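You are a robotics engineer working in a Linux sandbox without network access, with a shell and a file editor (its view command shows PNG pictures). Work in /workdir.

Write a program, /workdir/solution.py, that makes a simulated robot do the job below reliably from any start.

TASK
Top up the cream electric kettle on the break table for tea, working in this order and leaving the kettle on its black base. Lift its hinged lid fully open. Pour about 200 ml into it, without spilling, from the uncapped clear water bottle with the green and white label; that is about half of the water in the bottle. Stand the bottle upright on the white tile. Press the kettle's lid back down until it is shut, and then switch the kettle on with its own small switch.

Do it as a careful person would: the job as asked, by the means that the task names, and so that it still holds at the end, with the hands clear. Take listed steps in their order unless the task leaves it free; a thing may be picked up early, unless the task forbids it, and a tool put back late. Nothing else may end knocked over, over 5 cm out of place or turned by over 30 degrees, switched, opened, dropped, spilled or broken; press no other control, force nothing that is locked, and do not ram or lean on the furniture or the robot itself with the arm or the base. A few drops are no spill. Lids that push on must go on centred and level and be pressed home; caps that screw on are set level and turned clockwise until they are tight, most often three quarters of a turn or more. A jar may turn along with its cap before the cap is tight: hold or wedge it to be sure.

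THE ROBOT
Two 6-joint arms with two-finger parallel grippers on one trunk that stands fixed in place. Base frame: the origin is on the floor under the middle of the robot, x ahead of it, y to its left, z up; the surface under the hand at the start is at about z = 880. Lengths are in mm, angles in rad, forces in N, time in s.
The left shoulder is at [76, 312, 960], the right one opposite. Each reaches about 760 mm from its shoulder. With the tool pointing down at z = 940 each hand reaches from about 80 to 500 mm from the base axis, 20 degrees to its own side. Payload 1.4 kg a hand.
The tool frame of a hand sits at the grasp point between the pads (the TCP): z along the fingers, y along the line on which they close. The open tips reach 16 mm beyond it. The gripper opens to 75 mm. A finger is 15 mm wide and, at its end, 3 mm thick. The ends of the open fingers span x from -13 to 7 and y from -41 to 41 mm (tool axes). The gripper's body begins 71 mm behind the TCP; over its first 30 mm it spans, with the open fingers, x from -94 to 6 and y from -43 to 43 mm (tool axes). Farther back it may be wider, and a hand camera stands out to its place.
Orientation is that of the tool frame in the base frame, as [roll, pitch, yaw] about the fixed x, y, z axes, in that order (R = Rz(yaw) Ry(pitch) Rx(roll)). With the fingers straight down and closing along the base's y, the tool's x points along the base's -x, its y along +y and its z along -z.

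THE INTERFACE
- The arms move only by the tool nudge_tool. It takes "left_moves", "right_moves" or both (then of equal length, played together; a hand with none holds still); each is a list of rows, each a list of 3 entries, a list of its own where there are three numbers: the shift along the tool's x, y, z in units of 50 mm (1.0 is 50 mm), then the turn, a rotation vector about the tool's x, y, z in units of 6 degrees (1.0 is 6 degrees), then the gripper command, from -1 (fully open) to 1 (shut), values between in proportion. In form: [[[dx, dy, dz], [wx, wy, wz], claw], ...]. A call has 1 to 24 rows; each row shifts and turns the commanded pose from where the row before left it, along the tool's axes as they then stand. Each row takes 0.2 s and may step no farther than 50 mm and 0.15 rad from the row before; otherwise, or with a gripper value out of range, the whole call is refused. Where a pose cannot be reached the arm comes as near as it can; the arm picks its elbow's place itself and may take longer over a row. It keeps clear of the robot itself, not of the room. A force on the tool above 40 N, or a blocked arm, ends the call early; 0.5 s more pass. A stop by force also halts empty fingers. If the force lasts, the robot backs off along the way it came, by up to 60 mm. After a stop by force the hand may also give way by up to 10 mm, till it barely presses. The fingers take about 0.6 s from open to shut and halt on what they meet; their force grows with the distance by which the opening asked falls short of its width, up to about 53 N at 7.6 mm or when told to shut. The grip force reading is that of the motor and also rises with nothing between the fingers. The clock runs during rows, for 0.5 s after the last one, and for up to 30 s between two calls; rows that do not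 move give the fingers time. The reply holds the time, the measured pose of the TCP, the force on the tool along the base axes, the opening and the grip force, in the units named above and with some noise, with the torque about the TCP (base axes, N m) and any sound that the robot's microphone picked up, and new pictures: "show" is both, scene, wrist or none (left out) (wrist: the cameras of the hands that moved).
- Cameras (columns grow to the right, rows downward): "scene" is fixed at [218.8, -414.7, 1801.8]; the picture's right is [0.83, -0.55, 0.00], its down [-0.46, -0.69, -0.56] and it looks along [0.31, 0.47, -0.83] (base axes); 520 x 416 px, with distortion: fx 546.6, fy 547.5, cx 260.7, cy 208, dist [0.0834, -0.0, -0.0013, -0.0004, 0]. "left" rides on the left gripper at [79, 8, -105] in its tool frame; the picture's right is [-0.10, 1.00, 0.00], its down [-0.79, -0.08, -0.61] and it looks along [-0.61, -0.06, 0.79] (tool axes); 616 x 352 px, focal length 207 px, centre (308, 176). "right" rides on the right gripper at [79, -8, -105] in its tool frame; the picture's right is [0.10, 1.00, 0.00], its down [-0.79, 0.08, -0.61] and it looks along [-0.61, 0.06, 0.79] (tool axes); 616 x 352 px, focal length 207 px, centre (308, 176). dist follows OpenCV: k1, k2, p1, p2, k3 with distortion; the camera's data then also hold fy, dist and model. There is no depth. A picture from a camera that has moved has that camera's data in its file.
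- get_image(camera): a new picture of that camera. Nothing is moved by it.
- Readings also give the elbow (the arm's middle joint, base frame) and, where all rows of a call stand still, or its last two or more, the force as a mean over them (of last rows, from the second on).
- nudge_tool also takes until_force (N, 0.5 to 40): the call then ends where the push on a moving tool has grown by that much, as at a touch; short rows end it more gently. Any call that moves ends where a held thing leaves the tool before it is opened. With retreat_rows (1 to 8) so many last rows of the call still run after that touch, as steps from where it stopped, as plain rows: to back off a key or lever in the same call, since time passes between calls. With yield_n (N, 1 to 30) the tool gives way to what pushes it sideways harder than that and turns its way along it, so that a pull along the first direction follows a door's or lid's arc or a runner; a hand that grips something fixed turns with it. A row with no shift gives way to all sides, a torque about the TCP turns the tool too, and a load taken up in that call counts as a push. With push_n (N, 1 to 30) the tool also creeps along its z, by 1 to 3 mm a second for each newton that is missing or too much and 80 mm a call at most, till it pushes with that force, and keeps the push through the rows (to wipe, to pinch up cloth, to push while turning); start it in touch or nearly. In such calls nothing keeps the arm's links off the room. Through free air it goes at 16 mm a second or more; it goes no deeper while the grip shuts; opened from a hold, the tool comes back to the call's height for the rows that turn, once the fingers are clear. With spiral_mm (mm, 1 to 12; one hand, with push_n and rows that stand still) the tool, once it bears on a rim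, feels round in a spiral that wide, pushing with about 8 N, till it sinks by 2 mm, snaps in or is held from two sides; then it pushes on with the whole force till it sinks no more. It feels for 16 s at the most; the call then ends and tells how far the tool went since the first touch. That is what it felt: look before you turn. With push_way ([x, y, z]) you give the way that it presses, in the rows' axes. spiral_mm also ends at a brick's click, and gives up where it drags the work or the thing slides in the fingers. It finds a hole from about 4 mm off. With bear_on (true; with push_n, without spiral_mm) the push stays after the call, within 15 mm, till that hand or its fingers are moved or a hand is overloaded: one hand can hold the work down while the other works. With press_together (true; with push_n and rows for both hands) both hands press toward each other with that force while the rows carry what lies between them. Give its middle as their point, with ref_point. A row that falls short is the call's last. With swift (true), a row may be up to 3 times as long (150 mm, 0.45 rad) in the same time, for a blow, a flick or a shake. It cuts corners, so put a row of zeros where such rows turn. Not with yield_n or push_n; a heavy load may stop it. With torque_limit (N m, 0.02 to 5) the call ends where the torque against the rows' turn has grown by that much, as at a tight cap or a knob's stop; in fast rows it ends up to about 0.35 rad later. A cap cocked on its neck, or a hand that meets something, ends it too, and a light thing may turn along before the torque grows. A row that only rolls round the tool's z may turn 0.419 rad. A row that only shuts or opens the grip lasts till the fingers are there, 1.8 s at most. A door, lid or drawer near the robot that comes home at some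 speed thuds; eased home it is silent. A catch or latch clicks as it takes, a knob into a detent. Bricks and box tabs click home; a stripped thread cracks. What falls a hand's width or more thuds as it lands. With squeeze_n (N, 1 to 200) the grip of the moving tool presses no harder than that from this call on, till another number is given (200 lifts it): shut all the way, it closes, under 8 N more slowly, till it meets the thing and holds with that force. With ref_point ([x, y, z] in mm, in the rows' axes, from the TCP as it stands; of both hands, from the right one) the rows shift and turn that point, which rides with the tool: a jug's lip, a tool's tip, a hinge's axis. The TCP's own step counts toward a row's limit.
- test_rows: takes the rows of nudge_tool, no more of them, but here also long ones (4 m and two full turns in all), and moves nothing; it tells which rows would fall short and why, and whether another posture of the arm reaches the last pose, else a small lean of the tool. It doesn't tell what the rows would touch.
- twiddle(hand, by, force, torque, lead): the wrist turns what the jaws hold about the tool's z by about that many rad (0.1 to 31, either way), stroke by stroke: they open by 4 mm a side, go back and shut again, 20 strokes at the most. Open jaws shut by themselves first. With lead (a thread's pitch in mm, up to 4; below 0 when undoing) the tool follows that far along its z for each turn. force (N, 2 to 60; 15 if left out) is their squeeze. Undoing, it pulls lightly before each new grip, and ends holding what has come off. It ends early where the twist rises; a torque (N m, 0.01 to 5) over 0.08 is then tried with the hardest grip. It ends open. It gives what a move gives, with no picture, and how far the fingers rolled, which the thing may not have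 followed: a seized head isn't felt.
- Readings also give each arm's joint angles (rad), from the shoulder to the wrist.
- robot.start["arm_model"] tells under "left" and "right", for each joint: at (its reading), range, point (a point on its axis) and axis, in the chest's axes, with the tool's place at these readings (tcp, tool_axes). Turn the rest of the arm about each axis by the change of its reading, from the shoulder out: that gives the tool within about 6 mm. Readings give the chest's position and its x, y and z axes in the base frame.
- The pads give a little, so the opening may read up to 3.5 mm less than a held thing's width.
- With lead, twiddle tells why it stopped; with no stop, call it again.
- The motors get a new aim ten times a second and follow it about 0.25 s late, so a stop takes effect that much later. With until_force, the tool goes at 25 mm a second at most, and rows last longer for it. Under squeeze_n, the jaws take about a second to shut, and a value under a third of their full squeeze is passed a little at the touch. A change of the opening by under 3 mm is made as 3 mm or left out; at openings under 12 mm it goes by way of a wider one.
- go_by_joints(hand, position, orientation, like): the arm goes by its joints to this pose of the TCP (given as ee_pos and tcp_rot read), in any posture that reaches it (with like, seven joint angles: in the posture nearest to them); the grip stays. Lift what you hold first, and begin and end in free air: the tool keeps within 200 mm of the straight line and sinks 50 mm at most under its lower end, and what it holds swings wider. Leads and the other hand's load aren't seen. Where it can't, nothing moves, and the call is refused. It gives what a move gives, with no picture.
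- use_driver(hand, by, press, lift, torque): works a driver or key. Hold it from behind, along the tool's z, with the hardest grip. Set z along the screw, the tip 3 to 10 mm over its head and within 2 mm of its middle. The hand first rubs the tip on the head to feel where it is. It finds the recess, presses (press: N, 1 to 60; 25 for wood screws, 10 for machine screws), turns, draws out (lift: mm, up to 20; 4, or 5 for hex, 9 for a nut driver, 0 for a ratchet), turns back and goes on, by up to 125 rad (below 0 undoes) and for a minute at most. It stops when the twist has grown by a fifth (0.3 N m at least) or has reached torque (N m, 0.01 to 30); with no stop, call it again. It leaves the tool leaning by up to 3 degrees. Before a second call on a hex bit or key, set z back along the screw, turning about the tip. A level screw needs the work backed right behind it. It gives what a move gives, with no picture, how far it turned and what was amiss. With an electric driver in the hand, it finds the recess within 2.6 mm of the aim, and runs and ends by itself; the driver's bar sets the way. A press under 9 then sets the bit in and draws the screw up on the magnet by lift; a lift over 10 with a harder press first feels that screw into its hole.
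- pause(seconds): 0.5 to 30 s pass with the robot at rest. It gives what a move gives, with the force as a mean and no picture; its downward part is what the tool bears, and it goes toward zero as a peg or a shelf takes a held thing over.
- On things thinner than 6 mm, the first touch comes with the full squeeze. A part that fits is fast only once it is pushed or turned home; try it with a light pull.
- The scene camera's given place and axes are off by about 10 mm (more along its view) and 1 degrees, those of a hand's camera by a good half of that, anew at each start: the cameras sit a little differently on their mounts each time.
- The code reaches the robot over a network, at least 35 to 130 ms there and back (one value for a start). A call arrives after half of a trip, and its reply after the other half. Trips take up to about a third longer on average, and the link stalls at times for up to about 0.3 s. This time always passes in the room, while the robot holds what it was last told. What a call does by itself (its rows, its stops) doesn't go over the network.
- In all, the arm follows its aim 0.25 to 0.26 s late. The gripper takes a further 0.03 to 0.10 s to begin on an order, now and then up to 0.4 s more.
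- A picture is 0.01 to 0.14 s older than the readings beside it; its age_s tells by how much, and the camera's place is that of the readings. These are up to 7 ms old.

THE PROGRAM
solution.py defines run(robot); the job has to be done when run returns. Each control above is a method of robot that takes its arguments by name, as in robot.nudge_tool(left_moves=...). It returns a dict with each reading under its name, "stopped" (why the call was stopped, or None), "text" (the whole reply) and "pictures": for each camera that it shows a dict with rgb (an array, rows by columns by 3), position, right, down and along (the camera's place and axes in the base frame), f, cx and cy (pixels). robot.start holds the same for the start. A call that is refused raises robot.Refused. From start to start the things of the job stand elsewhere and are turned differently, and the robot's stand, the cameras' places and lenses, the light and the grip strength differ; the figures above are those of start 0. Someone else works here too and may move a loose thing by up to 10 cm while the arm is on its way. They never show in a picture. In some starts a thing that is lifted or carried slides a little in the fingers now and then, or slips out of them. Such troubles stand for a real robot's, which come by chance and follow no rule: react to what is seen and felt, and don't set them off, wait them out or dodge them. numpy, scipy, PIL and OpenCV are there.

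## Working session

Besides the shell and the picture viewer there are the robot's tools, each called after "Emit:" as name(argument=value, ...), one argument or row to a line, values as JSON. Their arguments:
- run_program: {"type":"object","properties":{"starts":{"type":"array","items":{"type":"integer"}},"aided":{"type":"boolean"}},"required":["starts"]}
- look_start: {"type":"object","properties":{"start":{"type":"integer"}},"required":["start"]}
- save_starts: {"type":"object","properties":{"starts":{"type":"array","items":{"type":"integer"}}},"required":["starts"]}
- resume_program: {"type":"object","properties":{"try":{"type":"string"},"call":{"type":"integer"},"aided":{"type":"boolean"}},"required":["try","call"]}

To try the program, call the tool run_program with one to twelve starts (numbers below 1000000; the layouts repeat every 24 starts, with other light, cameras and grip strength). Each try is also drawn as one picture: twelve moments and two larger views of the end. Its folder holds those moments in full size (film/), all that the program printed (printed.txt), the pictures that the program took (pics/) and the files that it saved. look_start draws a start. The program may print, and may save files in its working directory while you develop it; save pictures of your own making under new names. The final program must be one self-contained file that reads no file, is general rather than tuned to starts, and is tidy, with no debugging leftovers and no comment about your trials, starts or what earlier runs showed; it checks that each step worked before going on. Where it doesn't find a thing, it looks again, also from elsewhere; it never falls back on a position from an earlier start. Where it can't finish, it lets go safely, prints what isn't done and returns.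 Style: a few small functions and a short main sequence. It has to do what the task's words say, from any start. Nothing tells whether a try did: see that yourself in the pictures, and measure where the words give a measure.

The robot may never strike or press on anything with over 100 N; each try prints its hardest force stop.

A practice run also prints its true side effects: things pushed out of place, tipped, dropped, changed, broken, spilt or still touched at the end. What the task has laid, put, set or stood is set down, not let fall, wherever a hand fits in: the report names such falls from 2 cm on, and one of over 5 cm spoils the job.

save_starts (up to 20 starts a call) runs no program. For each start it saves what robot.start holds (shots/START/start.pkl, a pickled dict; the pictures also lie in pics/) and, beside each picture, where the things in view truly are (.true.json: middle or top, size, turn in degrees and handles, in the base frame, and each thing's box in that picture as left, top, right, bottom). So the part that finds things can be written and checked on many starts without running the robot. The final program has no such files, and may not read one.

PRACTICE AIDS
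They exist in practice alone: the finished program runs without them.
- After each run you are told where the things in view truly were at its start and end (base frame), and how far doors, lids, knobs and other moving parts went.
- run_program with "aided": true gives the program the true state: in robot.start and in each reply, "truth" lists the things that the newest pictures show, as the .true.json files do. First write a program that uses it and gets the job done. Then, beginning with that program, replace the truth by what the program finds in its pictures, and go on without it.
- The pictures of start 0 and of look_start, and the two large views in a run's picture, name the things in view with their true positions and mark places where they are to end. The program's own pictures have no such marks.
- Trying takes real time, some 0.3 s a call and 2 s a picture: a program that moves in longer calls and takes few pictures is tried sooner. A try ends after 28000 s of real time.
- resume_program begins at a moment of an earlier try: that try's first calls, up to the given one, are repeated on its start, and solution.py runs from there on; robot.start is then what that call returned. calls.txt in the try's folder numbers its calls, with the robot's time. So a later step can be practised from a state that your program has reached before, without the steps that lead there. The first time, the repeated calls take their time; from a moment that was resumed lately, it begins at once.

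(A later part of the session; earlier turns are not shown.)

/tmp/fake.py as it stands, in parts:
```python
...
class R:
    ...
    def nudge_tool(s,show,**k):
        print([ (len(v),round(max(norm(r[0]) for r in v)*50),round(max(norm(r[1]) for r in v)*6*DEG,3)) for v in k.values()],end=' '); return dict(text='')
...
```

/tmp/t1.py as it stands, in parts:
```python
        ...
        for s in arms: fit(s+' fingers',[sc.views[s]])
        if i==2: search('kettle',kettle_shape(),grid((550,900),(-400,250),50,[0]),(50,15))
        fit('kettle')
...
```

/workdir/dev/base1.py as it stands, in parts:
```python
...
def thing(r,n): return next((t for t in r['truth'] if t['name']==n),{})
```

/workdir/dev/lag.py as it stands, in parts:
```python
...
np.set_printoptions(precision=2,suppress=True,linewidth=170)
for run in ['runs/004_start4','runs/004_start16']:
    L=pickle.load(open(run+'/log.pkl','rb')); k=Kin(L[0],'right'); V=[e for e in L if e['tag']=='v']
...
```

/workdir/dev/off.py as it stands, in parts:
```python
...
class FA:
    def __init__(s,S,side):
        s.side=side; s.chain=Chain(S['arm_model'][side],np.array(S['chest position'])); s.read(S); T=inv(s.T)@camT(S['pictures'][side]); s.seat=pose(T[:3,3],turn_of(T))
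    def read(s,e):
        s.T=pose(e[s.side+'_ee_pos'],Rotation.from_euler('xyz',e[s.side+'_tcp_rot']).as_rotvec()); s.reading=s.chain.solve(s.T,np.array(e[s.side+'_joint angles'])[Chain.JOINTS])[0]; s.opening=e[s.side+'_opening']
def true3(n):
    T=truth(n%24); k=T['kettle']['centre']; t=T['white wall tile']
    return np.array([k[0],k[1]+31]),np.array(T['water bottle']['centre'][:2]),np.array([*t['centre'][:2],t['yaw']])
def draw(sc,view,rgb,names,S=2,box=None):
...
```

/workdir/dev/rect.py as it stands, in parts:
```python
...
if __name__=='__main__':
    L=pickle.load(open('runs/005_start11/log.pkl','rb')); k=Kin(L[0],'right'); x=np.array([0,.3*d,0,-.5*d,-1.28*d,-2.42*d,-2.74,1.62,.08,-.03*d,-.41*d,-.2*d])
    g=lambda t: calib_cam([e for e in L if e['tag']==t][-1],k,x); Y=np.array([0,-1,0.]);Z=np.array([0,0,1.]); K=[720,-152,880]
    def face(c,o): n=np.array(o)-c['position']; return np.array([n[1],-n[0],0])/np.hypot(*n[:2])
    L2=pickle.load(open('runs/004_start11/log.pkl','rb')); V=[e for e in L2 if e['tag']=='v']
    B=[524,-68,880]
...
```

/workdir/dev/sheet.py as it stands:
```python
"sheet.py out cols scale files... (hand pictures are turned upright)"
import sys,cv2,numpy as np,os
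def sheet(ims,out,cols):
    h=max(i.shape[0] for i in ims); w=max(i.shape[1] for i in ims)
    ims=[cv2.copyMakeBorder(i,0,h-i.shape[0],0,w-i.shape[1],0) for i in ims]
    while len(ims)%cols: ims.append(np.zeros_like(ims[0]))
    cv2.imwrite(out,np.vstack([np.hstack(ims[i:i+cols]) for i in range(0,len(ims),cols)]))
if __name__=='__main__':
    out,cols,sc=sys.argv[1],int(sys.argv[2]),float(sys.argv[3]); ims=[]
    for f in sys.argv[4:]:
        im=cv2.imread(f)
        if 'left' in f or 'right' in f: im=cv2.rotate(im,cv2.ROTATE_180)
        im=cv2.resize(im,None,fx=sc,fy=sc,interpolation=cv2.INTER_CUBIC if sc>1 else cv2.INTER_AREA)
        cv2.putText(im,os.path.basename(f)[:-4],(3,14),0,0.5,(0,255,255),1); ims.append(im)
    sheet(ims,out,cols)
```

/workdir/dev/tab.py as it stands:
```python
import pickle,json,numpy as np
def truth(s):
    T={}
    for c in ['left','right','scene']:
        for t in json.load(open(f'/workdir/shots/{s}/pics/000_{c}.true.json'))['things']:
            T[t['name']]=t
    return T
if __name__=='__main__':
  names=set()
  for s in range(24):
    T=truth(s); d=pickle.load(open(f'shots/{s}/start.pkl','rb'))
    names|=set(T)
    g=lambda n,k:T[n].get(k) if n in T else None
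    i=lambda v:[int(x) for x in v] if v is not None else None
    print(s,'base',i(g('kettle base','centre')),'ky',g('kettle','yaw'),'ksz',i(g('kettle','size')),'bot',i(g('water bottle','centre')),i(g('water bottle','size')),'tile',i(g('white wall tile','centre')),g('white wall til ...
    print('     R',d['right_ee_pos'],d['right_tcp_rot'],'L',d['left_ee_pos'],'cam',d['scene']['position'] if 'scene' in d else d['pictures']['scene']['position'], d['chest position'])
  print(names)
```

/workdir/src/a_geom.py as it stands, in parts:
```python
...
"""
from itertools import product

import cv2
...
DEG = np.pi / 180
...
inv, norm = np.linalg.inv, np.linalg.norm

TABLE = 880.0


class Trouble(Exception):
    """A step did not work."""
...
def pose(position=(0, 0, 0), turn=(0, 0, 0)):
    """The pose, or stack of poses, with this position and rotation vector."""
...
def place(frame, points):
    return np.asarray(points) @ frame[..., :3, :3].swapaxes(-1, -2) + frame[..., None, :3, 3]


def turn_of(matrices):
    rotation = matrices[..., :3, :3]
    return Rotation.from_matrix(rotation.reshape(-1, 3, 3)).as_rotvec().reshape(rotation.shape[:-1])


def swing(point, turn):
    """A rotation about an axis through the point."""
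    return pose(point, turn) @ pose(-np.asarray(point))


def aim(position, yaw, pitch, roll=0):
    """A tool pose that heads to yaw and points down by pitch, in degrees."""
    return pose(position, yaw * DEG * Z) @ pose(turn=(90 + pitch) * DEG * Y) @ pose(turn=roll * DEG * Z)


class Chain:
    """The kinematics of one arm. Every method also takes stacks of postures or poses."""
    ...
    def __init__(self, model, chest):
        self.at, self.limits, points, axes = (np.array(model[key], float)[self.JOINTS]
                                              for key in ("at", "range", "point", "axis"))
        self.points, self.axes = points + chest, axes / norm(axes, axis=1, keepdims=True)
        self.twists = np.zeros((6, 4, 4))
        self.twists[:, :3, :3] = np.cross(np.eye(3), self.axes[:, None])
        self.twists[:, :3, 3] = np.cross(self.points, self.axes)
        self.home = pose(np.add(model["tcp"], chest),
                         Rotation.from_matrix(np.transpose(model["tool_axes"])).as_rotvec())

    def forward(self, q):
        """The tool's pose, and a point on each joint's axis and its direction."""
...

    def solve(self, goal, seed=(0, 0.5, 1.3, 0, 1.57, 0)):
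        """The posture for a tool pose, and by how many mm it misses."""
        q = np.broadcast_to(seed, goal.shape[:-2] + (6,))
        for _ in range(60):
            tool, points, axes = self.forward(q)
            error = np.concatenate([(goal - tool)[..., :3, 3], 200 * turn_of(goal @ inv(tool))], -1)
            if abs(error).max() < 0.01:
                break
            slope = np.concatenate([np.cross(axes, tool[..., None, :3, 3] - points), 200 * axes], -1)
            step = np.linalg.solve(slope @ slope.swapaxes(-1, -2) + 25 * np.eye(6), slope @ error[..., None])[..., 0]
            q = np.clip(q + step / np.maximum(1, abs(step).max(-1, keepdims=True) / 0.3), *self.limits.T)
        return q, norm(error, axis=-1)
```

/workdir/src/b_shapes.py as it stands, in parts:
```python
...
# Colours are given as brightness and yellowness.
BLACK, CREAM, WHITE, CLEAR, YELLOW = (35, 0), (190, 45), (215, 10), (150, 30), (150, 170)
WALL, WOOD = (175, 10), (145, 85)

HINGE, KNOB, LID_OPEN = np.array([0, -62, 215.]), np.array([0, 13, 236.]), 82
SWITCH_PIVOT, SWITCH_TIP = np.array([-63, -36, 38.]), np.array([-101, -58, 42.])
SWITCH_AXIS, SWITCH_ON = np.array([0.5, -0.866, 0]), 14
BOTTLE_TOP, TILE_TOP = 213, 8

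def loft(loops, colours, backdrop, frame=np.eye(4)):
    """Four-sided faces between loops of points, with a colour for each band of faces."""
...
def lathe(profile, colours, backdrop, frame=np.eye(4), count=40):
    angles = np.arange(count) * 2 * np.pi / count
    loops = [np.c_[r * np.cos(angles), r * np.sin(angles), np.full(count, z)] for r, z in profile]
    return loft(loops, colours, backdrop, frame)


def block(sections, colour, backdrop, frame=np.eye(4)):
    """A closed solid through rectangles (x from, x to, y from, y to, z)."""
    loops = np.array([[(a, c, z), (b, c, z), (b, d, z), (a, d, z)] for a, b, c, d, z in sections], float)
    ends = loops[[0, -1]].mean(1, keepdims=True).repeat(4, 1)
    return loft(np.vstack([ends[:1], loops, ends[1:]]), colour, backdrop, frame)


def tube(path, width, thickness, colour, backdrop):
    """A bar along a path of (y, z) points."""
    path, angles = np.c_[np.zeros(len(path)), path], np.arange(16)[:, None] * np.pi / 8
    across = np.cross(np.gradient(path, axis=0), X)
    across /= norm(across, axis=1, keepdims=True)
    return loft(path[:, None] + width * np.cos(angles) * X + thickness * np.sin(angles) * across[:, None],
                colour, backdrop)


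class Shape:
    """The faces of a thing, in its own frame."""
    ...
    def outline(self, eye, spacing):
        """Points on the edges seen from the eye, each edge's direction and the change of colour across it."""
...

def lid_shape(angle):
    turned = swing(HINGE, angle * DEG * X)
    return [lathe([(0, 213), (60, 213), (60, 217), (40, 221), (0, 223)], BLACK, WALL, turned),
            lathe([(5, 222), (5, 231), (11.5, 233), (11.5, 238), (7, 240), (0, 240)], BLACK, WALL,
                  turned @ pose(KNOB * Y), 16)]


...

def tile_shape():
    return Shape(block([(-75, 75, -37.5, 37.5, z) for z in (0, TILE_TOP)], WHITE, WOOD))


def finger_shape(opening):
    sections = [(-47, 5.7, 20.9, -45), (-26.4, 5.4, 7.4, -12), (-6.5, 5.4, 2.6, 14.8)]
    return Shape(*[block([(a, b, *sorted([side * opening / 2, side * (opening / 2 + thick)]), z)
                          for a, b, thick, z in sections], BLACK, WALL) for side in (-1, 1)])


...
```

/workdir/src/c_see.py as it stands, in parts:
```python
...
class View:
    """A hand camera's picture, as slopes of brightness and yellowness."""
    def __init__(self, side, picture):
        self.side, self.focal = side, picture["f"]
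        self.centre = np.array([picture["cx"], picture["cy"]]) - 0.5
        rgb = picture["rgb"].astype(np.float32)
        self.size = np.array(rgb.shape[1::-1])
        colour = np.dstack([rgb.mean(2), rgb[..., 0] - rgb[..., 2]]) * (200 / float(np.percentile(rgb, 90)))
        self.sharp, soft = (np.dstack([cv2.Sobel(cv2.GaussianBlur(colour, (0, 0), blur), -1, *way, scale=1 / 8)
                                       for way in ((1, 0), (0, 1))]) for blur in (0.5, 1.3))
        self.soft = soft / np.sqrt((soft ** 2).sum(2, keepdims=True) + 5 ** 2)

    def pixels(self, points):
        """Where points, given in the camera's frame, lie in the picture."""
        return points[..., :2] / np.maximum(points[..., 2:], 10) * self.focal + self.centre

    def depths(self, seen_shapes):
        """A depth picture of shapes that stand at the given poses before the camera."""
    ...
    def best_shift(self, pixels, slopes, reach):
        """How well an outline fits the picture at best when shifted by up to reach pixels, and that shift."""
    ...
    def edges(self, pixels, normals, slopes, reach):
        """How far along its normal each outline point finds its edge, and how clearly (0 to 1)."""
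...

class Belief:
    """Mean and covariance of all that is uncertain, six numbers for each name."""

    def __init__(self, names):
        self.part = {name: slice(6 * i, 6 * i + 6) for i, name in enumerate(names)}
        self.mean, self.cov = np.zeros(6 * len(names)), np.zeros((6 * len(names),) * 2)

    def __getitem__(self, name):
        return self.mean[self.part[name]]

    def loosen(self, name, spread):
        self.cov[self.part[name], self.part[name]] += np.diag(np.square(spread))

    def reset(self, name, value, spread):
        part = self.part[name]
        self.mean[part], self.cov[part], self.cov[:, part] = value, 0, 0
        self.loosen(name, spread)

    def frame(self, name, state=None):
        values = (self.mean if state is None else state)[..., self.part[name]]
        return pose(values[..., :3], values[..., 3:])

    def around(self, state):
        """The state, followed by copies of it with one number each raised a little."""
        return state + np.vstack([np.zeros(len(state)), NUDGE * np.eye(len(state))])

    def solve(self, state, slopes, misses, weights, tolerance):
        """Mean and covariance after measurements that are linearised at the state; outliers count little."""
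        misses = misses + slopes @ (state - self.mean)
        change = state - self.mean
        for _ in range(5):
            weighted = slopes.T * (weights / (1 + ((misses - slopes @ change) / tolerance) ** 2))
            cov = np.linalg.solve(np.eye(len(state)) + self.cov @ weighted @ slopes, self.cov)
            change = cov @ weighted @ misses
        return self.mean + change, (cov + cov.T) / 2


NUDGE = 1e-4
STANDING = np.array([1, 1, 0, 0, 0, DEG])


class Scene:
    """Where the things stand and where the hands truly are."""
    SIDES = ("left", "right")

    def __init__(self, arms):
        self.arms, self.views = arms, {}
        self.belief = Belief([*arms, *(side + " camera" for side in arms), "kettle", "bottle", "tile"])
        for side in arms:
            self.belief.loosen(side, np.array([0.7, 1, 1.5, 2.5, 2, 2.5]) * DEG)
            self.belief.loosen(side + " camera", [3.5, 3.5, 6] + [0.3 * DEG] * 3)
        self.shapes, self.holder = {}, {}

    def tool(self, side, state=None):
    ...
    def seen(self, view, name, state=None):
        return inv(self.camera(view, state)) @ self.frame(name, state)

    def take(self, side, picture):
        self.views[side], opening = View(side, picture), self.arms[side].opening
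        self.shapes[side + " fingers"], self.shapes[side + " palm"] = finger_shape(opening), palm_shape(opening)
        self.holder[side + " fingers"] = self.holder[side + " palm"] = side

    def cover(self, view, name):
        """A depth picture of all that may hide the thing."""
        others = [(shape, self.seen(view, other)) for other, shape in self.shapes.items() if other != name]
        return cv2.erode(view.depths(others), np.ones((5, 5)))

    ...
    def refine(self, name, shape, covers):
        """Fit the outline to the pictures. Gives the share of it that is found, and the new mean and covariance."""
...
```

View /workdir/v/a.png

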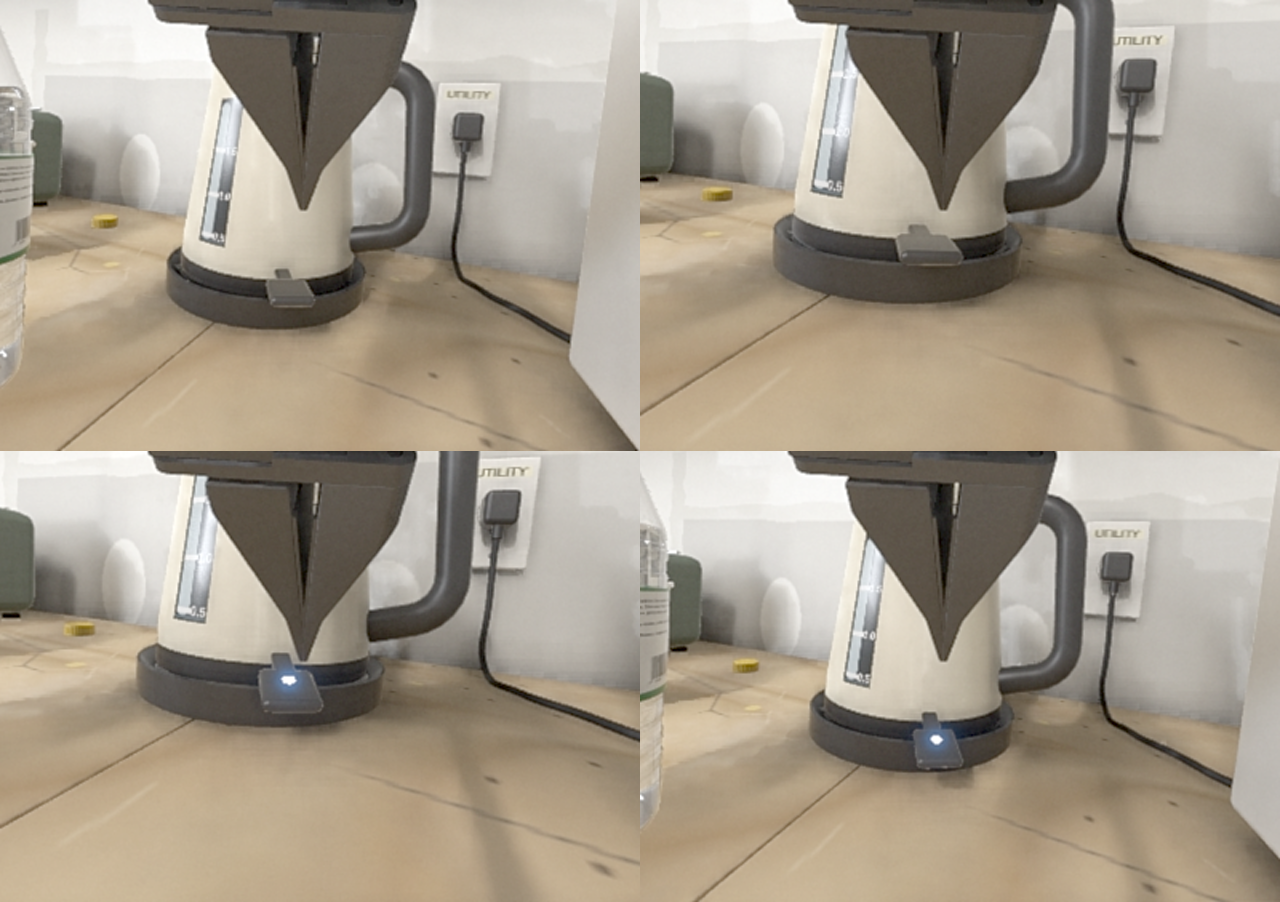

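```bash
cd /workdir; cat > /tmp/shp.py <<'EOF'
exec(open('/workdir/dev/off.py').read())
from scipy.spatial import cKDTree
from scipy.interpolate import CubicSpline
P0=dict(bh=(23,2),fz=(32,5),r0=(77,3),r1=(68,3),r2=(59.5,3),bz=(209,3),lr=(60,2),lz0=(213,2),lz1=(217,2),d1=(221,2),d2=(223,2),ks=(5,1),k0=(231,2),kr=(11.5,.5),k1=(238,2),k2=(240,2),
 ht=(191,4),hy=(-122,4),hy2=(-121,4),hb=(49,5),hb2=(56,5),hc=(25,8),hc2=(20,8),hw=(11,3),hh=(11,3),ga=(32,8),gb=(10,8),gz0=(45,8),gz1=(158,8),
 l0=(62,3),l1=(110,3),br=(32,.5),s0=(132,8),s1=(27,3),s2=(19,3),nr=(13,2),y0=(195,2),y1=(201,2),yr=(16,2),b0=(28,3))
N=list(P0); p0=np.array([v[0] for v in P0.values()],float); ps=np.array([v[1] for v in P0.values()],float); p=p0.copy()
def shapes(p,lid=0):
    v=type('o',(),dict(zip(N,p))); zs=np.linspace(v.fz,v.bz,8); rr=np.polyfit([v.fz,120,v.bz],[v.r0,v.r1,v.r2],2); R=lambda z:np.polyval(rr,z)
    a=np.radians([0,30,60,90])
    h=[(-R(v.ht)+2,v.ht),(-80,v.ht)]+[(v.hy+v.hc-v.hc*np.sin(t),v.ht-v.hc+v.hc*np.cos(t)) for t in a]+[((v.hy+v.hy2)/2,120)]+[(v.hy2+v.hc2-v.hc2*np.cos(t),v.hb2+v.hc2-v.hc2*np.sin(t)) for t in a*.85]+[(-R(v.hb)+2,v.hb)]
    T=swing(HINGE,lid*DEG*X); gz=np.linspace(v.gz0,v.gz1,4)
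    K=Shape(lathe([(0,0),(89.5,0),(89.5,v.bh),(v.r0,v.bh)]+list(zip(R(zs),zs))+[(0,v.bz)],[BLACK]*4+[CREAM]*7+[BLACK],WALL),tube(h,v.hw,v.hh,BLACK,WALL),
      loft([[(-np.sqrt(R(z)**2-y*y)-.5,y,z) for y in (v.ga,v.gb)] for z in gz],(70,0),CREAM),
      lathe([(0,v.lz0),(v.lr,v.lz0),(v.lr,v.lz1),(40,v.d1),(0,v.d2)],BLACK,WALL,T),lathe([(v.ks,222),(v.ks,v.k0),(v.kr,v.k0+2),(v.kr,v.k1),(7,v.k2),(0,v.k2)],BLACK,WALL,T@pose(KNOB*Y),16))
    pr=[(0,0),(v.b0,0),(v.br,6),(v.br,35),(v.br,v.l0),(v.br,86),(v.br,v.l1),(v.br,v.s0),(v.s1,152),(v.s2,170),(v.nr,188),(v.nr,v.y0),(v.yr,v.y0),(v.yr,v.y1),(v.nr,v.y1),(v.nr,213)]
    return dict(kettle=K,bottle=Shape(lathe(pr,[CLEAR]*4+[WHITE]*2+[CLEAR]*5+[YELLOW]*3+[CLEAR],WOOD,count=24)),tile=tile_shape()),h
runs=[(f'010_start{n}',n,['v']) for n in (0,2,3,5,9,12,14)]+[(f'004_start{n}',n,['v']) for n in (4,11,16)]+[('005_start11',11,['k150','k80','k40'])]
LG={r:pickle.load(open(f'/workdir/runs/{r}/log.pkl','rb')) for r,_,_ in runs}
LG['005_start11']=[LG['005_start11'][0]]+[e for e in LG['004_start11'] if e['tag']=='v'][:8]+LG['005_start11'][1:]; runs[-1][2].append('v')
try: p=np.load('/tmp/p.npy')
except: pass
for rep in range(3):
  SH=shapes(p)[0]; PS=[shapes(p+.3*np.eye(len(p))[k])[0] for k in range(len(p))]; H=np.diag(ps**-2.); g=(p0-p)/ps**2; shares=[]; ims=[]
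  for r,n,tags in runs:
    L=LG[r]; arms={s:FA(L[0],s) for s in ('left','right')}; sc=Scene(arms); K,B,T=true3(n); b=sc.belief; sc.shapes.update(SH)
    b.reset('kettle',[*K,880,0,0,0],STANDING*.3); b.reset('bottle',[*B,880,0,0,0],STANDING*.4*[1,1,0,0,0,0]); b.reset('tile',[*T[:2],880,0,0,T[2]*DEG],STANDING*.4)
    for j,e in enumerate([e for e in L if e['tag'] in tags and e.get('pictures')]):
      for s in arms:
        if s not in e['pictures'] or s=='left' and r[:3]!='010': continue
        arms[s].read(e); b.loosen(s,[.15*DEG]*6); sc.take(s,e['pictures'][s]); v=sc.views[s]; cov={m:sc.cover(v,m) for m in ['kettle','tile','bottle',s+' fingers']}
        for m in [s+' fingers']*(j<2)+['kettle','tile','bottle']:
            sh,mean,c=sc.refine(m,sc.shapes[m],{v:cov[m]})
            if sh>.25: b.mean,b.cov=mean,c
            if m=='kettle': shares.append(sh)
        if shares[-1]<.3: continue
        Js=[];Jc=[];R=[];W=[]
        for m in ('kettle','bottle','tile'):
            P,px,nr,sl=sc.outline(v,m,SH[m],b.mean,cov[m])
            if len(P)<10: continue
            o,c=v.edges(px,nr,sl,4 if rep==0 else 2.5); F=sc.seen(v,m); eye=inv(F)[:3,3]; Q=place(F,P); J=np.zeros((len(P),len(p)))
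            def dense(S):
                a,w,cc=S.outline(eye,.7); return a,np.c_[a,3*w*np.sign(cc.sum(1,keepdims=True)),cc/40]
            a0,f0=dense(SH[m]); i0=cKDTree(a0).query(P)[1]
            for k in range(len(p)):
                if m=='tile' or (k>=N.index('l0'))!=(m=='bottle'): continue
                a1,f1=dense(PS[k][m]); i1=cKDTree(f1).query(f0[i0])[1]; J[:,k]=(((v.pixels(place(F,a1[i1]))-v.pixels(place(F,a0[i0])))*nr).sum(1)/.3)
            J[abs(J)>3*207/Q[:,2:]]=0
            D=np.vstack([np.zeros(6),np.eye(6)*1e-4]); u=v.pixels(place(pose(D[:,:3],D[:,3:]),Q)); Jc.append(((u[1:]-u[0])*nr).sum(-1).T/1e-4); Js.append(J); R.append(o); W.append(c*c/(1+(o/(2 if rep==0 else .8))**2))
        Js,Jc,R,W=map(np.concatenate,(Js,Jc,R,W)); A=Jc.T*W@Jc+np.diag(1/np.array([1.5]*3+[.3*DEG]*3)**2); C=Js.T*W@Jc; H+=Js.T*W@Js-C@inv(A)@C.T; g+=Js.T*W@R-C@inv(A)@(Jc.T*W@R)
        if (r,j,s) in [('010_start3',2,'right'),('010_start5',2,'left'),('004_start11',10,'right'),('004_start4',14,'right'),('005_start11',8,'right'),('005_start11',9,'right')]: ims.append(draw(sc,v,e['pictures'][s]['rgb'],['kettle','bottle'],2,(600,400)))
  p=p+np.linalg.solve(H,g); print('share',np.mean(shares).round(2),np.median(shares).round(2)); np.save('/tmp/p.npy',p)
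print(dict(zip(N,p.round(1).tolist()))); print(np.round(shapes(p)[1]).tolist()); sheet(ims,'/workdir/v/a.png',2)
EOF
rm -f /tmp/p.npy; export OMP_NUM_THREADS=1 OPENBLAS_NUM_THREADS=1; time python /tmp/shp.py;  python /tmp/shp.py
```

```text
share 0.5 0.55
share 0.61 0.67
share 0.62 0.69
{'bh': 21.8, 'fz': 31.2, 'r0': 79.3, 'r1': 69.8, 'r2': 59.4, 'bz': 210.0, 'lr': 58.0, 'lz0': 210.0, 'lz1': 215.7, 'd1': 220.0, 'd2': 222.1, 'ks': 5.1, 'k0': 231.6, 'kr': 10.9, 'k1': 239.2, 'k2': 240.5, 'ht': 193.5, 'hy': -122.4, 'hy2': -127.3, 'hb': 49.9, 'hb2': 56.6, 'hc': 25.6, 'hc2': 29.8, 'hw': 10.6, 'hh': 11.1, 'ga': 28.9, 'gb': 4.3, 'gz0': 49.6, 'gz1': 154.5, 'l0': 65.3, 'l1': 110.4, 'br': 32.3, 's0': 129.5, 's1': 25.7, 's2': 19.3, 'nr': 14.8, 'y0': 197.3, 'y1': 202.7, 'yr': 15.2, 'b0': 28.3}
[[-59.0, 194.0], [-80.0, 194.0], [-97.0, 194.0], [-110.0, 190.0], [-119.0, 181.0], [-122.0, 168.0], [-125.0, 120.0], [-127.0, 86.0], [-124.0, 74.0], [-116.0, 63.0], [-104.0, 57.0], [-75.0, 50.0]]
share 0.62 0.69
share 0.63 0.69
share 0.63 0.69
{'bh': 22.1, 'fz': 31.4, 'r0': 79.5, 'r1': 70.0, 'r2': 59.3, 'bz': 210.2, 'lr': 57.3, 'lz0': 209.7, 'lz1': 216.1, 'd1': 220.2, 'd2': 222.4, 'ks': 5.1, 'k0': 232.0, 'kr': 11.0, 'k1': 239.2, 'k2': 240.8, 'ht': 193.9, 'hy': -122.4, 'hy2': -127.4, 'hb': 50.4, 'hb2': 56.9, 'hc': 25.4, 'hc2': 30.3, 'hw': 10.5, 'hh': 11.1, 'ga': 27.9, 'gb': 3.4, 'gz0': 47.9, 'gz1': 157.0, 'l0': 66.0, 'l1': 110.7, 'br': 32.4, 's0': 129.0, 's1': 25.5, 's2': 19.3, 'nr': 15.1, 'y0': 197.8, 'y1': 203.3, 'yr': 15.3, 'b0': 28.2}
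[[-59.0, 194.0], [-80.0, 194.0], [-97.0, 194.0], [-110.0, 191.0], [-119.0, 181.0], [-122.0, 168.0], [-125.0, 120.0], [-127.0, 87.0], [-124.0, 74.0], [-116.0, 64.0], [-104.0, 58.0], [-76.0, 50.0]]
real	0m44.046s
user	0m43.492s
sys	0m0.472s
```

View /workdir/v/a.png

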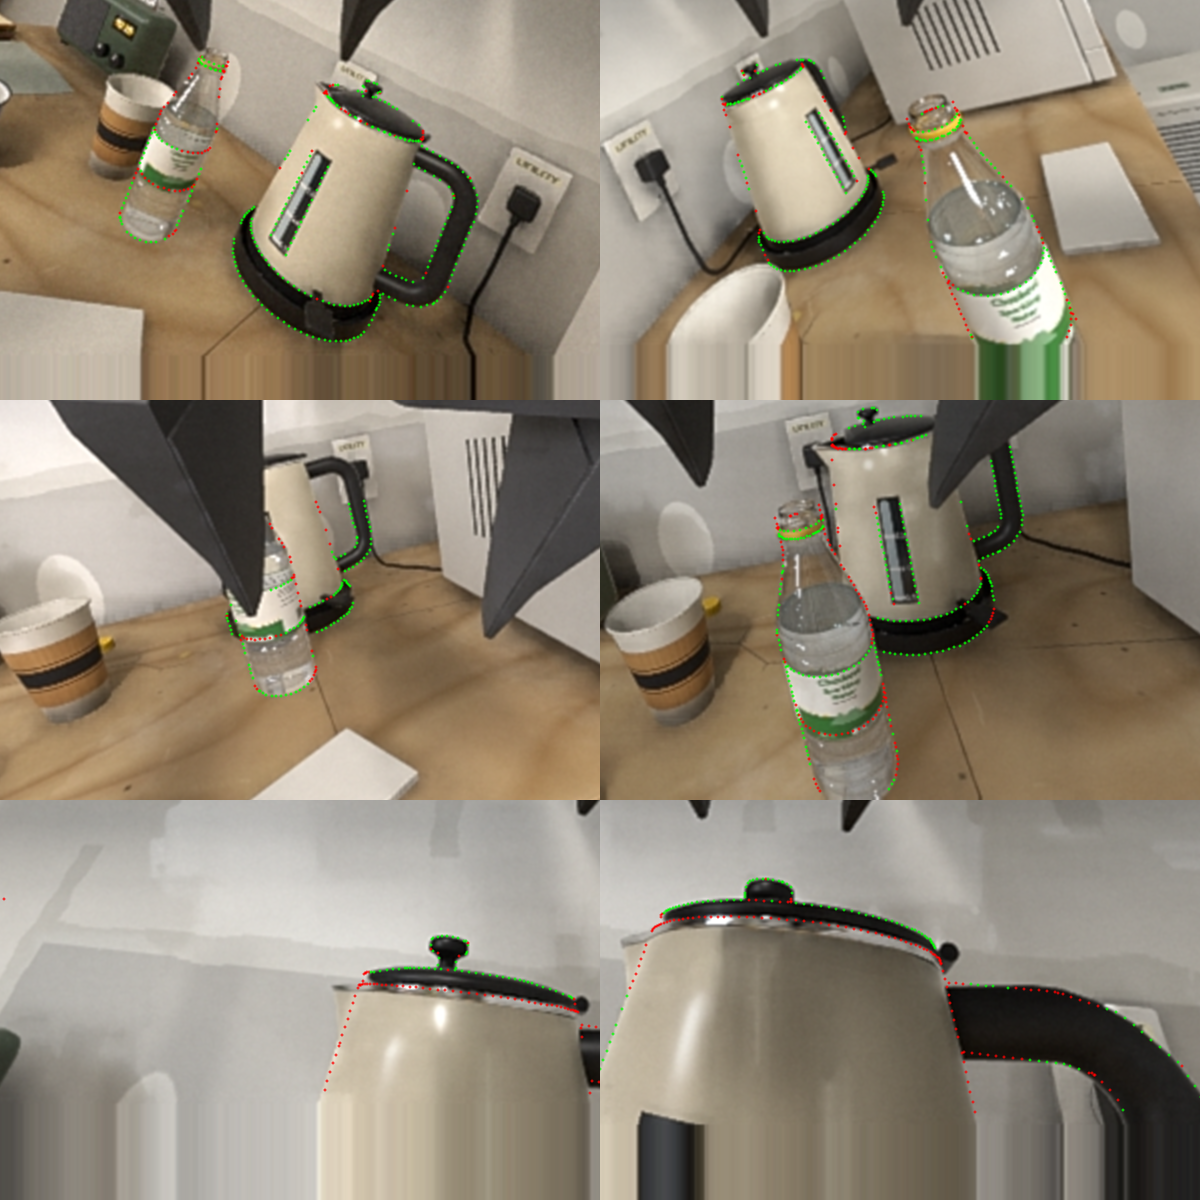

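```bash
cd /workdir; python - <<'EOF'
import numpy as np
s=open('/tmp/shp.py').read()
s=s.replace("list(zip(R(zs),zs))+[(0,v.bz)],[BLACK]*4+[CREAM]*7+[BLACK],WALL)","list(zip(R(zs),zs))+[(v.r2,v.lz0),(0,v.lz0)],[BLACK]*4+[CREAM]*7+[(120,10),BLACK],WALL)")
s=s.replace("(v.br,v.l0),(v.br,86),(v.br,v.l1),","(v.br,v.l0-2.5),(v.br,v.l0),(v.br,86),(v.br,v.l1),(v.br,v.l1+2),").replace("[CLEAR]*4+[WHITE]*2+[CLEAR]*5","[CLEAR]*4+[(95,10),WHITE,WHITE,(110,15)]+[CLEAR]*5")
s=s.replace("('005_start11',11,['k150','k80','k40'])]","('005_start11',11,['k150','k80','k40'])]").replace("for rep in range(3):","for rep in range(1,5):")
open('/tmp/shp.py','w').write(s)
p=np.load('/tmp/p.npy'); p[5]=206.5; p[6]=59; p[7]=212; p[29]=64; p[30]=109.5; np.save('/tmp/p.npy',p)
EOF
export OMP_NUM_THREADS=1 OPENBLAS_NUM_THREADS=1; python /tmp/shp.py
```

```text
share 0.6 0.66
share 0.62 0.68
share 0.62 0.69
share 0.62 0.7
{'bh': 22.2, 'fz': 31.3, 'r0': 79.4, 'r1': 70.2, 'r2': 57.6, 'bz': 209.2, 'lr': 57.3, 'lz0': 210.1, 'lz1': 216.4, 'd1': 220.3, 'd2': 222.4, 'ks': 5.1, 'k0': 231.9, 'kr': 10.9, 'k1': 239.7, 'k2': 240.8, 'ht': 194.0, 'hy': -122.4, 'hy2': -127.3, 'hb': 50.5, 'hb2': 57.1, 'hc': 25.6, 'hc2': 30.2, 'hw': 10.4, 'hh': 11.0, 'ga': 27.5, 'gb': 3.1, 'gz0': 47.4, 'gz1': 157.9, 'l0': 65.5, 'l1': 110.9, 'br': 32.5, 's0': 128.2, 's1': 25.9, 's2': 19.4, 'nr': 15.1, 'y0': 197.8, 'y1': 203.3, 'yr': 15.4, 'b0': 28.3}
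[[-58.0, 194.0], [-80.0, 194.0], [-97.0, 194.0], [-110.0, 191.0], [-119.0, 181.0], [-122.0, 168.0], [-125.0, 120.0], [-127.0, 87.0], [-124.0, 74.0], [-116.0, 64.0], [-104.0, 58.0], [-76.0, 50.0]]
```

```bash
cd /workdir; python - <<'EOF'
s=open('src/b_shapes.py').read()
a=s.index("def lid_shape"); b=s.index("def tile_shape")
s=s[:a]+'''def lid_parts(angle):
    turned = swing(HINGE, angle * DEG * X)
    return (lathe([(0, 210.5), (58, 210.5), (58, 216.2), (40, 220.3), (0, 222.4)], BLACK, WALL, turned),
            lathe([(5, 222), (5, 232), (11, 234), (11, 239.4), (7, 240.8), (0, 240.8)], BLACK, WALL,
                  turned @ pose(KNOB * Y), 16))


def kettle_shape(lid_angle):
    """The kettle on its base, with its handle toward -y."""
    body = [(79.5, 31.4), (76.9, 57), (74.2, 82), (71.4, 108), (68.5, 133), (65.5, 159), (62.3, 184), (59, 210.4)]
    handle = [(-59, 193.5), (-80, 193.5), (-97, 193.5), (-110, 190.5), (-119, 181), (-122.4, 168), (-125, 120),
              (-127.3, 87), (-124, 74), (-116, 64), (-104, 58), (-76, 50.5)]
    gauge = [[(-x, 27.5, z), (-x - 5, 3.5, z)] for x, z in ((73.3, 48), (69.2, 84), (64.8, 121), (60.2, 157.5))]
    return Shape(lathe([(0, 0), (89.5, 0), (89.5, 22), (79.5, 22), *body, (0, 210.4)],
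                       [BLACK] * 4 + [CREAM] * 7 + [BLACK], WALL),
                 tube(handle, 11, BLACK, WALL), loft(gauge, DARK, CREAM), *lid_parts(lid_angle))


def bottle_shape():
    profile = [(0, 0), (28.3, 0), (32.4, 6), (32.4, 35), (32.4, 63), (32.4, 65.5), (32.4, 88), (32.4, 111),
               (32.4, 128.5), (25.8, 152), (19.4, 170), (15, 188), (15, 197.5), (15.4, 203), (15, BOTTLE_TOP)]
    colours = [CLEAR] * 4 + [DARK, WHITE, WHITE] + [CLEAR] * 5 + [YELLOW, CLEAR]
    return Shape(lathe(profile, colours, WOOD, count=24))


'''+s[b:]
s=s.replace("def tube(path, width, thickness, colour, backdrop):","def tube(path, radius, colour, backdrop):").replace("""    return loft(path[:, None] + width * np.cos(angles) * X + thickness * np.sin(angles) * across[:, None],
                colour, backdrop)""","""    return loft(path[:, None] + radius * (np.cos(angles) * X + np.sin(angles) * across[:, None]), colour, backdrop)""")
s=s.replace("BLACK, CREAM, WHITE, CLEAR, YELLOW = (35, 0), (190, 45),","BLACK, DARK, CREAM, WHITE, CLEAR, YELLOW = (35, 0), (80, 5), (190, 45),")
open('src/b_shapes.py','w').write(s)
EOF
sed -i 's/kettle_shape(),/kettle_shape(0),/' /tmp/t1.py; export OMP_NUM_THREADS=1 OPENBLAS_NUM_THREADS=1; python /tmp/t1.py | sed 's/left fi.*right f ....//' | awk 'NR%5!=4'
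```

```text
start 0
   [kettle [ 750. -100.] 0.45 2nd 0.23 2s] kettle 0.66 K [11.7  3.6] 0.6
   kettle 0.65 [tile [450. -70.] 0.71 2nd 0.36 3s] tile 0.63 [bottle [570. -50.] 0.25 2nd 0.15 1s] bottle 0.34 K [ 9.4 14.1] 1.7 B [ 7.2 10.3] T [6.  6.7] 1.0
   kettle 0.74 tile 0.24 bottle 0.38 K [ 9.1 14.7] 1.8 B [ 7.7 10.3] T [6.5 5.9] 1.3
start 2
   [kettle [ 750. -150.] 0.57 2nd 0.38 2s] kettle 0.72 K [5.5 0.6] 0.1
   kettle 0.73 [tile [ 480. -100.] 0.69 2nd 0.35 2s] tile 0.58 [bottle [ 670. -110.] 0.29 2nd 0.26 1s] bottle 0.33 K [ 5.  -2.1] -0.1 B [ 6.7 -0.1] T [5.1 0.8] -0.3
   kettle 0.74 tile 0.34 bottle 0.37 K [  6.1 -16.2] -1.3 B [  8.2 -11.8] T [ 7.1 -7.6] -1.4
start 3
   [kettle [ 800. -200.] 0.55 2nd 0.26 2s] kettle 0.76 K [-4.3  2.3] 0.1
   kettle 0.75 [tile [ 480. -100.] 0.66 2nd 0.39 3s] tile 0.56 [bottle [650. -50.] 0.29 2nd 0.18 1s] bottle 0.39 K [-4.4  5.1] 0.3 B [-5.3  5.1] T [-6.5  3.9] 0.7
   kettle 0.78 tile 0.49 bottle 0.42 K [-9.6 -5.8] -0.4 B [-8.8 -4.2] T [-10.6  -3.3] -0.2
start 5
   [kettle [ 750. -200.] 0.56 2nd 0.40 2s] kettle 0.74 K [2.5 2.4] 0.4
   kettle 0.75 [tile [ 390. -130.] 0.69 2nd 0.44 2s] tile 0.61 [bottle [430.  50.] 0.39 2nd 0.16 1s] bottle 0.44 K [0.2 7. ] 0.9 B [-3.3  3.4] T [-1.7  2. ] 0.7
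   kettle 0.73 tile 0.00 bottle 0.42 K [-1.9  1.7] 0.4 B [-3.5  0.6] T [-3.6 -0.7] 0.2
start 7
   [kettle [700.  50.] 0.48 2nd 0.28 2s] kettle 0.69 K [4.7 9.2] 0.0
   kettle 0.64 [tile [420.  50.] 0.73 2nd 0.35 3s] tile 0.58 [bottle [550. 170.] 0.35 2nd 0.14 1s] bottle 0.43 K [2.3 8.3] -0.2 B [1.8 9.9] T [1.  8.3] 0.4
   kettle 0.73 tile 0.00 bottle 0.41 K [ 7.4 -0. ] -0.6 B [7.  2.6] T [5.9 3.2] -0.3
start 9
   [kettle [ 700. -250.] 0.53 2nd 0.27 2s] kettle 0.71 K [ 3.4 -3.4] -0.3
   kettle 0.71 [tile [ 390. -160.] 0.69 2nd 0.35 3s] tile 0.63 [bottle [470. -10.] 0.28 2nd 0.16 1s] bottle 0.40 K [5.7 5.8] 0.6 B [3.1 4.7] T [3.3 3.5] 0.5
   kettle 0.75 tile 0.00 bottle 0.42 K [7.1 9.8] 0.9 B [3.4 7.3] T [4.9 6. ] 0.9
start 12
   [kettle [ 750. -150.] 0.49 2nd 0.24 2s] kettle 0.72 K [-22.8  -7.7] -1.9
   kettle 0.72 [tile [ 480. -160.] 0.67 2nd 0.42 3s] tile 0.58 [bottle [570.  30.] 0.30 2nd 0.18 1s] bottle 0.35 K [-20.2  11.9] -0.0 B [-20.4  12.5] T [-21.5  12.3] -0.3
   kettle 0.73 tile 0.61 bottle 0.38 K [-24.4  -6.5] -1.4 B [-21.1  -2.5] T [-26.2  -0.7] -1.6
start 14
   [kettle [ 700. -100.] 0.52 2nd 0.30 2s] kettle 0.70 K [ 5.4 -1.8] 0.1
   kettle 0.68 [tile [510.  50.] 0.72 2nd 0.39 2s] tile 0.56 [bottle [530. -70.] 0.35 2nd 0.15 1s] bottle 0.43 K [3.6 6.4] 0.9 B [1.9 3.4] T [1.2 3.5] 0.7
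   kettle 0.76 tile 0.56 bottle 0.45 K [4.1 8.3] 1.0 B [2.7 5.1] T [2.1 5.3] 0.8
```

```bash
cd /workdir; python - <<'EOF'
s=open('src/c_see.py').read()
a=s.index("class Belief:")
s=s[:a]+'''class Belief:
    """Mean and covariance of all that is uncertain, six numbers for each name."""

    def __init__(self, names):
        self.part = {name: slice(6 * i, 6 * i + 6) for i, name in enumerate(names)}
        self.mean, self.cov = np.zeros(6 * len(names)), np.zeros((6 * len(names),) * 2)

    def __getitem__(self, name):
        return self.mean[..., self.part[name]]

    def frame(self, name):
        return pose(self[name][..., :3], self[name][..., 3:])

    def but(self, mean, cov):
        other = copy(self)
        other.mean, other.cov = mean, cov
        return other

    def loosened(self, name, spread):
        cov = self.cov.copy()
        cov[self.part[name], self.part[name]] += np.diag(np.square(spread))
        return self.but(self.mean, cov)

    def reset(self, name, value, spread):
        mean, cov, part = self.mean.copy(), self.cov.copy(), self.part[name]
        mean[part], cov[part], cov[:, part] = value, 0, 0
        return self.but(mean, cov).loosened(name, spread)

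    def tied(self, name, source):
        order = np.arange(len(self.mean))
        order[self.part[name]] = order[self.part[source]]
        return self.but(self.mean[order], self.cov[np.ix_(order, order)])

    def updated(self, guess, slopes, misses, weights, tolerance):
        """The belief after measurements that are linearised at the guess; outliers count little."""
        change = guess.mean - self.mean
        misses = misses + slopes @ change
        for _ in range(5):
            weighted = slopes.T * (weights / (1 + ((misses - slopes @ change) / tolerance) ** 2))
            cov = np.linalg.solve(np.eye(len(change)) + self.cov @ weighted @ slopes, self.cov)
            change = cov @ weighted @ misses
        return self.but(self.mean + change, (cov + cov.T) / 2)


# x range, y range, step and turns to search through; the share of the outline that confirms a thing, and that finds it
Search = namedtuple("Search", "x y step turns confirms finds")
SEARCH = {"kettle": Search((550, 900), (-400, 250), 50, (-30, 0, 30), 0.35, 0.5),
          "tile": Search((300, 700), (-400, 300), 30, range(0, 180, 12), 0.25, 0.42),
          "bottle": Search((330, 760), (-380, 320), 15, (0,), 0.22, 0.3)}


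class Scene:
    """Where the things stand and where the hands truly are."""

    def __init__(self, robot):
        self.robot, self.arms = robot, {side: Arm(robot, side) for side in SIDES}
        self.belief = Belief([*SIDES, *(side + " camera" for side in SIDES), *SEARCH, "room"])
        for side in SIDES:
            self.belief = self.belief.loosened(side, np.array([0.7, 1, 1.5, 2.5, 2, 2.5]) * DEG)
            self.belief = self.belief.loosened(side + " camera", [3.5, 3.5, 6] + [0.3 * DEG] * 3)
        self.shapes = {"kettle": kettle_shape(0), "tile": tile_shape(), "bottle": bottle_shape()}
        self.known, self.carried, self.views, self.lid = set(), {}, [], 0
        self.pictured = {side: arm.reading for side, arm in self.arms.items()}

    def tool(self, side, belief):
        return self.arms[side].chain.tool(self.arms[side].reading + belief[side])

    def frame(self, name, belief=None):
        """The pose of a thing. For one in a hand, the belief holds how far it has slid."""
        belief = belief or self.belief
        own = belief.frame(name) if name in belief.part else np.eye(4)
        if name not in self.carried:
            return own
        side, hold = self.carried[name]
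        return self.tool(side, belief) @ own @ hold

    def camera(self, view, belief):
        return self.tool(view.side, belief) @ self.arms[view.side].seat @ belief.frame(view.side + " camera")

    def seen(self, view, name, belief):
        return inv(self.camera(view, belief)) @ self.frame(name, belief)

    def accept(self, belief):
        self.belief = belief
        for side, arm in self.arms.items():
            arm.errors = belief[side]

    def photograph(self, sides=SIDES):
        """Take new pictures. The reading errors of an arm that has moved may have changed a little."""
        self.views = [View(side, self.robot.get_image(camera=side)["pictures"][side]) for side in sides]
        for side, arm in self.arms.items():
            moved = min(norm(arm.reading - self.pictured[side]) / 0.5 + 0.1, 1)
            self.belief = self.belief.loosened(side, [moved * (0.3 if arm.weight else 0.15) * DEG] * 6)
            self.pictured[side] = arm.reading
            for name, shape in hand_shapes(arm.opening).items():
                name = f"{side} {name}"
                self.shapes[name], self.carried[name] = shape, (side, np.eye(4))
                self.known.add(name)

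    def covers(self, name, views=None):
        """For each picture, the depths of all that may hide the thing."""
        return {view: cv2.erode(view.depths([(self.shapes[other], self.seen(view, other, self.belief))
                                             for other in sorted(self.known - {name})]), np.ones((5, 5)))
                for view in views or self.views}

    def slopes(self, view, name, points, belief):
        """How the points move in the picture with each number of the belief."""
        count = len(belief.mean)
        nudged = belief.but(belief.mean + 1e-4 * np.eye(count + 1, count, -1), None)
        pixels = view.pixels(place(self.seen(view, name, nudged), points))
        return np.moveaxis(pixels[1:] - pixels[0], 0, -1) / 1e-4

    def doubt(self, view, name, belief):
        """By how many pixels the thing may lie off its expected place in the picture."""
        slopes = self.slopes(view, name, self.shapes[name].middles.mean(0, keepdims=True), belief)[0]
        return np.clip(3 * np.sqrt(np.diag(slopes @ belief.cov @ slopes.T).max()), 2, 44)

    def fit(self, name, shape, covers, prior, reach=None):
        """Fit the outline to the pictures. Gives the share of it that lies on edges, and the new belief."""
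        belief, share = prior, 0
        for turn, near in enumerate((5, 4, 3, 2, 2)):
            found, length = [], 25
            for view, cover in covers.items():
                frame = self.seen(view, name, belief)
                points, pixels, normals, slopes = view.outline(shape, frame, np.minimum(cover, view.depths([(shape, frame)])))
                if len(points) >= 10:
                    shift = view.best_shift(pixels, slopes, 0 if turn else reach or self.doubt(view, name, prior))[1]
                    offsets, clear = view.edges(pixels + shift, normals, slopes, near)
                    found.append((np.einsum("pa,pas->ps", normals, self.slopes(view, name, points, belief)),
                                  offsets + normals @ shift, clear))
                    length += norm(slopes, axis=1).sum()
            if not found:
                return 0, prior
            slopes, misses, clear = map(np.concatenate, zip(*found))
            share = (clear * np.exp(-0.5 * misses ** 2)).sum() / length
            belief = prior.updated(belief, slopes, misses, clear ** 2, near / 3 if turn else 6)
        return share, belief

    def likely_places(self, name, covers, reach):
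        """The few places on the table where the thing's outline fits the pictures best."""
        x, y, step, turns = SEARCH[name][:4]
        places = np.array(list(product(range(*x, step), range(*y, step), [TABLE], [0], [0], np.radians(turns))))
        fits, lengths = np.zeros(len(places)), np.full(len(places), 25.0)
        for view, cover in covers.items():
            for i, frame in enumerate(inv(self.camera(view, self.belief)) @ pose(places[:, :3], places[:, 3:])):
                _, pixels, _, slopes = view.outline(self.shapes[name], frame, cover)
                fits[i] += view.best_shift(pixels, slopes, reach)[0]
                lengths[i] += norm(slopes, axis=1).sum()
        places = places[np.argsort(-fits / lengths)]
        for _ in range(4):
            yield places[0]
            places = places[norm(places - places[0], axis=1) > 1.5 * step]

    def confirm(self, name):
        """Is the thing in the pictures where it is expected? Gives the share of its outline found there, else 0."""
        if name not in self.known:
            return 0
        share, belief = self.fit(name, self.shapes[name], self.covers(name), self.belief)
        if share < SEARCH[name].confirms:
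            return 0
        self.accept(belief)
        return share

    def find(self, name):
        """Is the thing in the pictures, where it is expected or anywhere else on the table?"""
        search, before = SEARCH[name], self.belief
        best = self.confirm(name)
        if best < search.finds + 0.1:
            covers, reach = self.covers(name), 36 if name == "kettle" else search.step / 3
            spread = [search.step, search.step, 1, 0, 0, 0 if name == "bottle" else 12 * DEG]
            for spot in self.likely_places(name, covers, reach):
                share, belief = self.fit(name, self.shapes[name], covers, before.reset(name, spot, spread), reach)
                if share > max(search.finds, best + 0.03):
                    best = share
                    self.accept(belief.tied("room", name) if name == "kettle" and name not in self.known else belief)
            if best:
                self.known.add(name)
        return best > 0

    def calibrate_cameras(self):
        """Find from the fingers in the pictures how each camera sits on its hand."""
        for view in self.views:
            name = view.side + " fingers"
            share, belief = self.fit(name, self.shapes[name], self.covers(name, [view]), self.belief)
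            if share > 0.45:
                self.accept(belief)

    def lid_angle(self):
        """Whether the lid is seen shut or open: its angle, or None if the pictures do not tell."""
        covers = self.covers("kettle")
        shares = {angle: self.fit("kettle", Shape(*lid_parts(angle)), covers, self.belief, 2)[0] for angle in (0, LID_OPEN)}
        angle = max(shares, key=shares.get)
        if shares[angle] < 0.25:
            return None
        self.expect_lid(angle)
        return angle

    def expect_lid(self, angle):
        self.lid, self.shapes["kettle"] = angle, kettle_shape(angle)

    def lamp_is_lit(self):
        """Does the blue lamp on the switch shine in the newest picture?"""
        view = self.views[0]
        spot = place(self.seen(view, "kettle", self.belief), [SWITCH_LAMP])[0]
        size = int(24 * view.focal / spot[2])
        patch = cv2.getRectSubPix(view.yellowness, (size, size), tuple(view.pixels(spot)))
        return np.percentile(patch, 5) < -15
'''
s=s.replace("        self.sharp, soft =","        self.yellowness = colour[..., 1].copy()\n        self.sharp, soft =")
open('src/d_see.py','w').write(s)
s=open('src/b_shapes.py').read()
a=s.index("def finger_shape")
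s=s[:a]+'''def hand_shapes(opening):
    sections, half = [(-47, 5.7, 20.9, -45), (-26.4, 5.4, 7.4, -12), (-6.5, 5.4, 2.6, 14.8)], max(opening / 2 + 30, 45)
    fingers = [block([(a, b, *sorted([side * opening / 2, side * (opening / 2 + thick)]), z)
                      for a, b, thick, z in sections], BLACK, WALL) for side in (-1, 1)]
    palm = block([(-94, 7, -half, half, z) for z in (-120, -70, -44)], BLACK, WALL)
    return {"fingers": Shape(*fingers), "palm": Shape(palm)}
'''
s=s.replace('''SWITCH_PIVOT, SWITCH_TIP = np.array([-63, -36, 38.]), np.array([-101, -58, 42.])
SWITCH_AXIS, SWITCH_ON = np.array([0.5, -0.866, 0]), 14
''','''SWITCH, SWITCH_LAMP = np.array([-99, -57, 42.]), np.array([-92, -53, 34.])
''').replace("np.array([0, 13, 236.])","np.array([0, 13, 234.])")
open('src/b_shapes.py','w').write(s)
s=open('src/a_geom.py').read()
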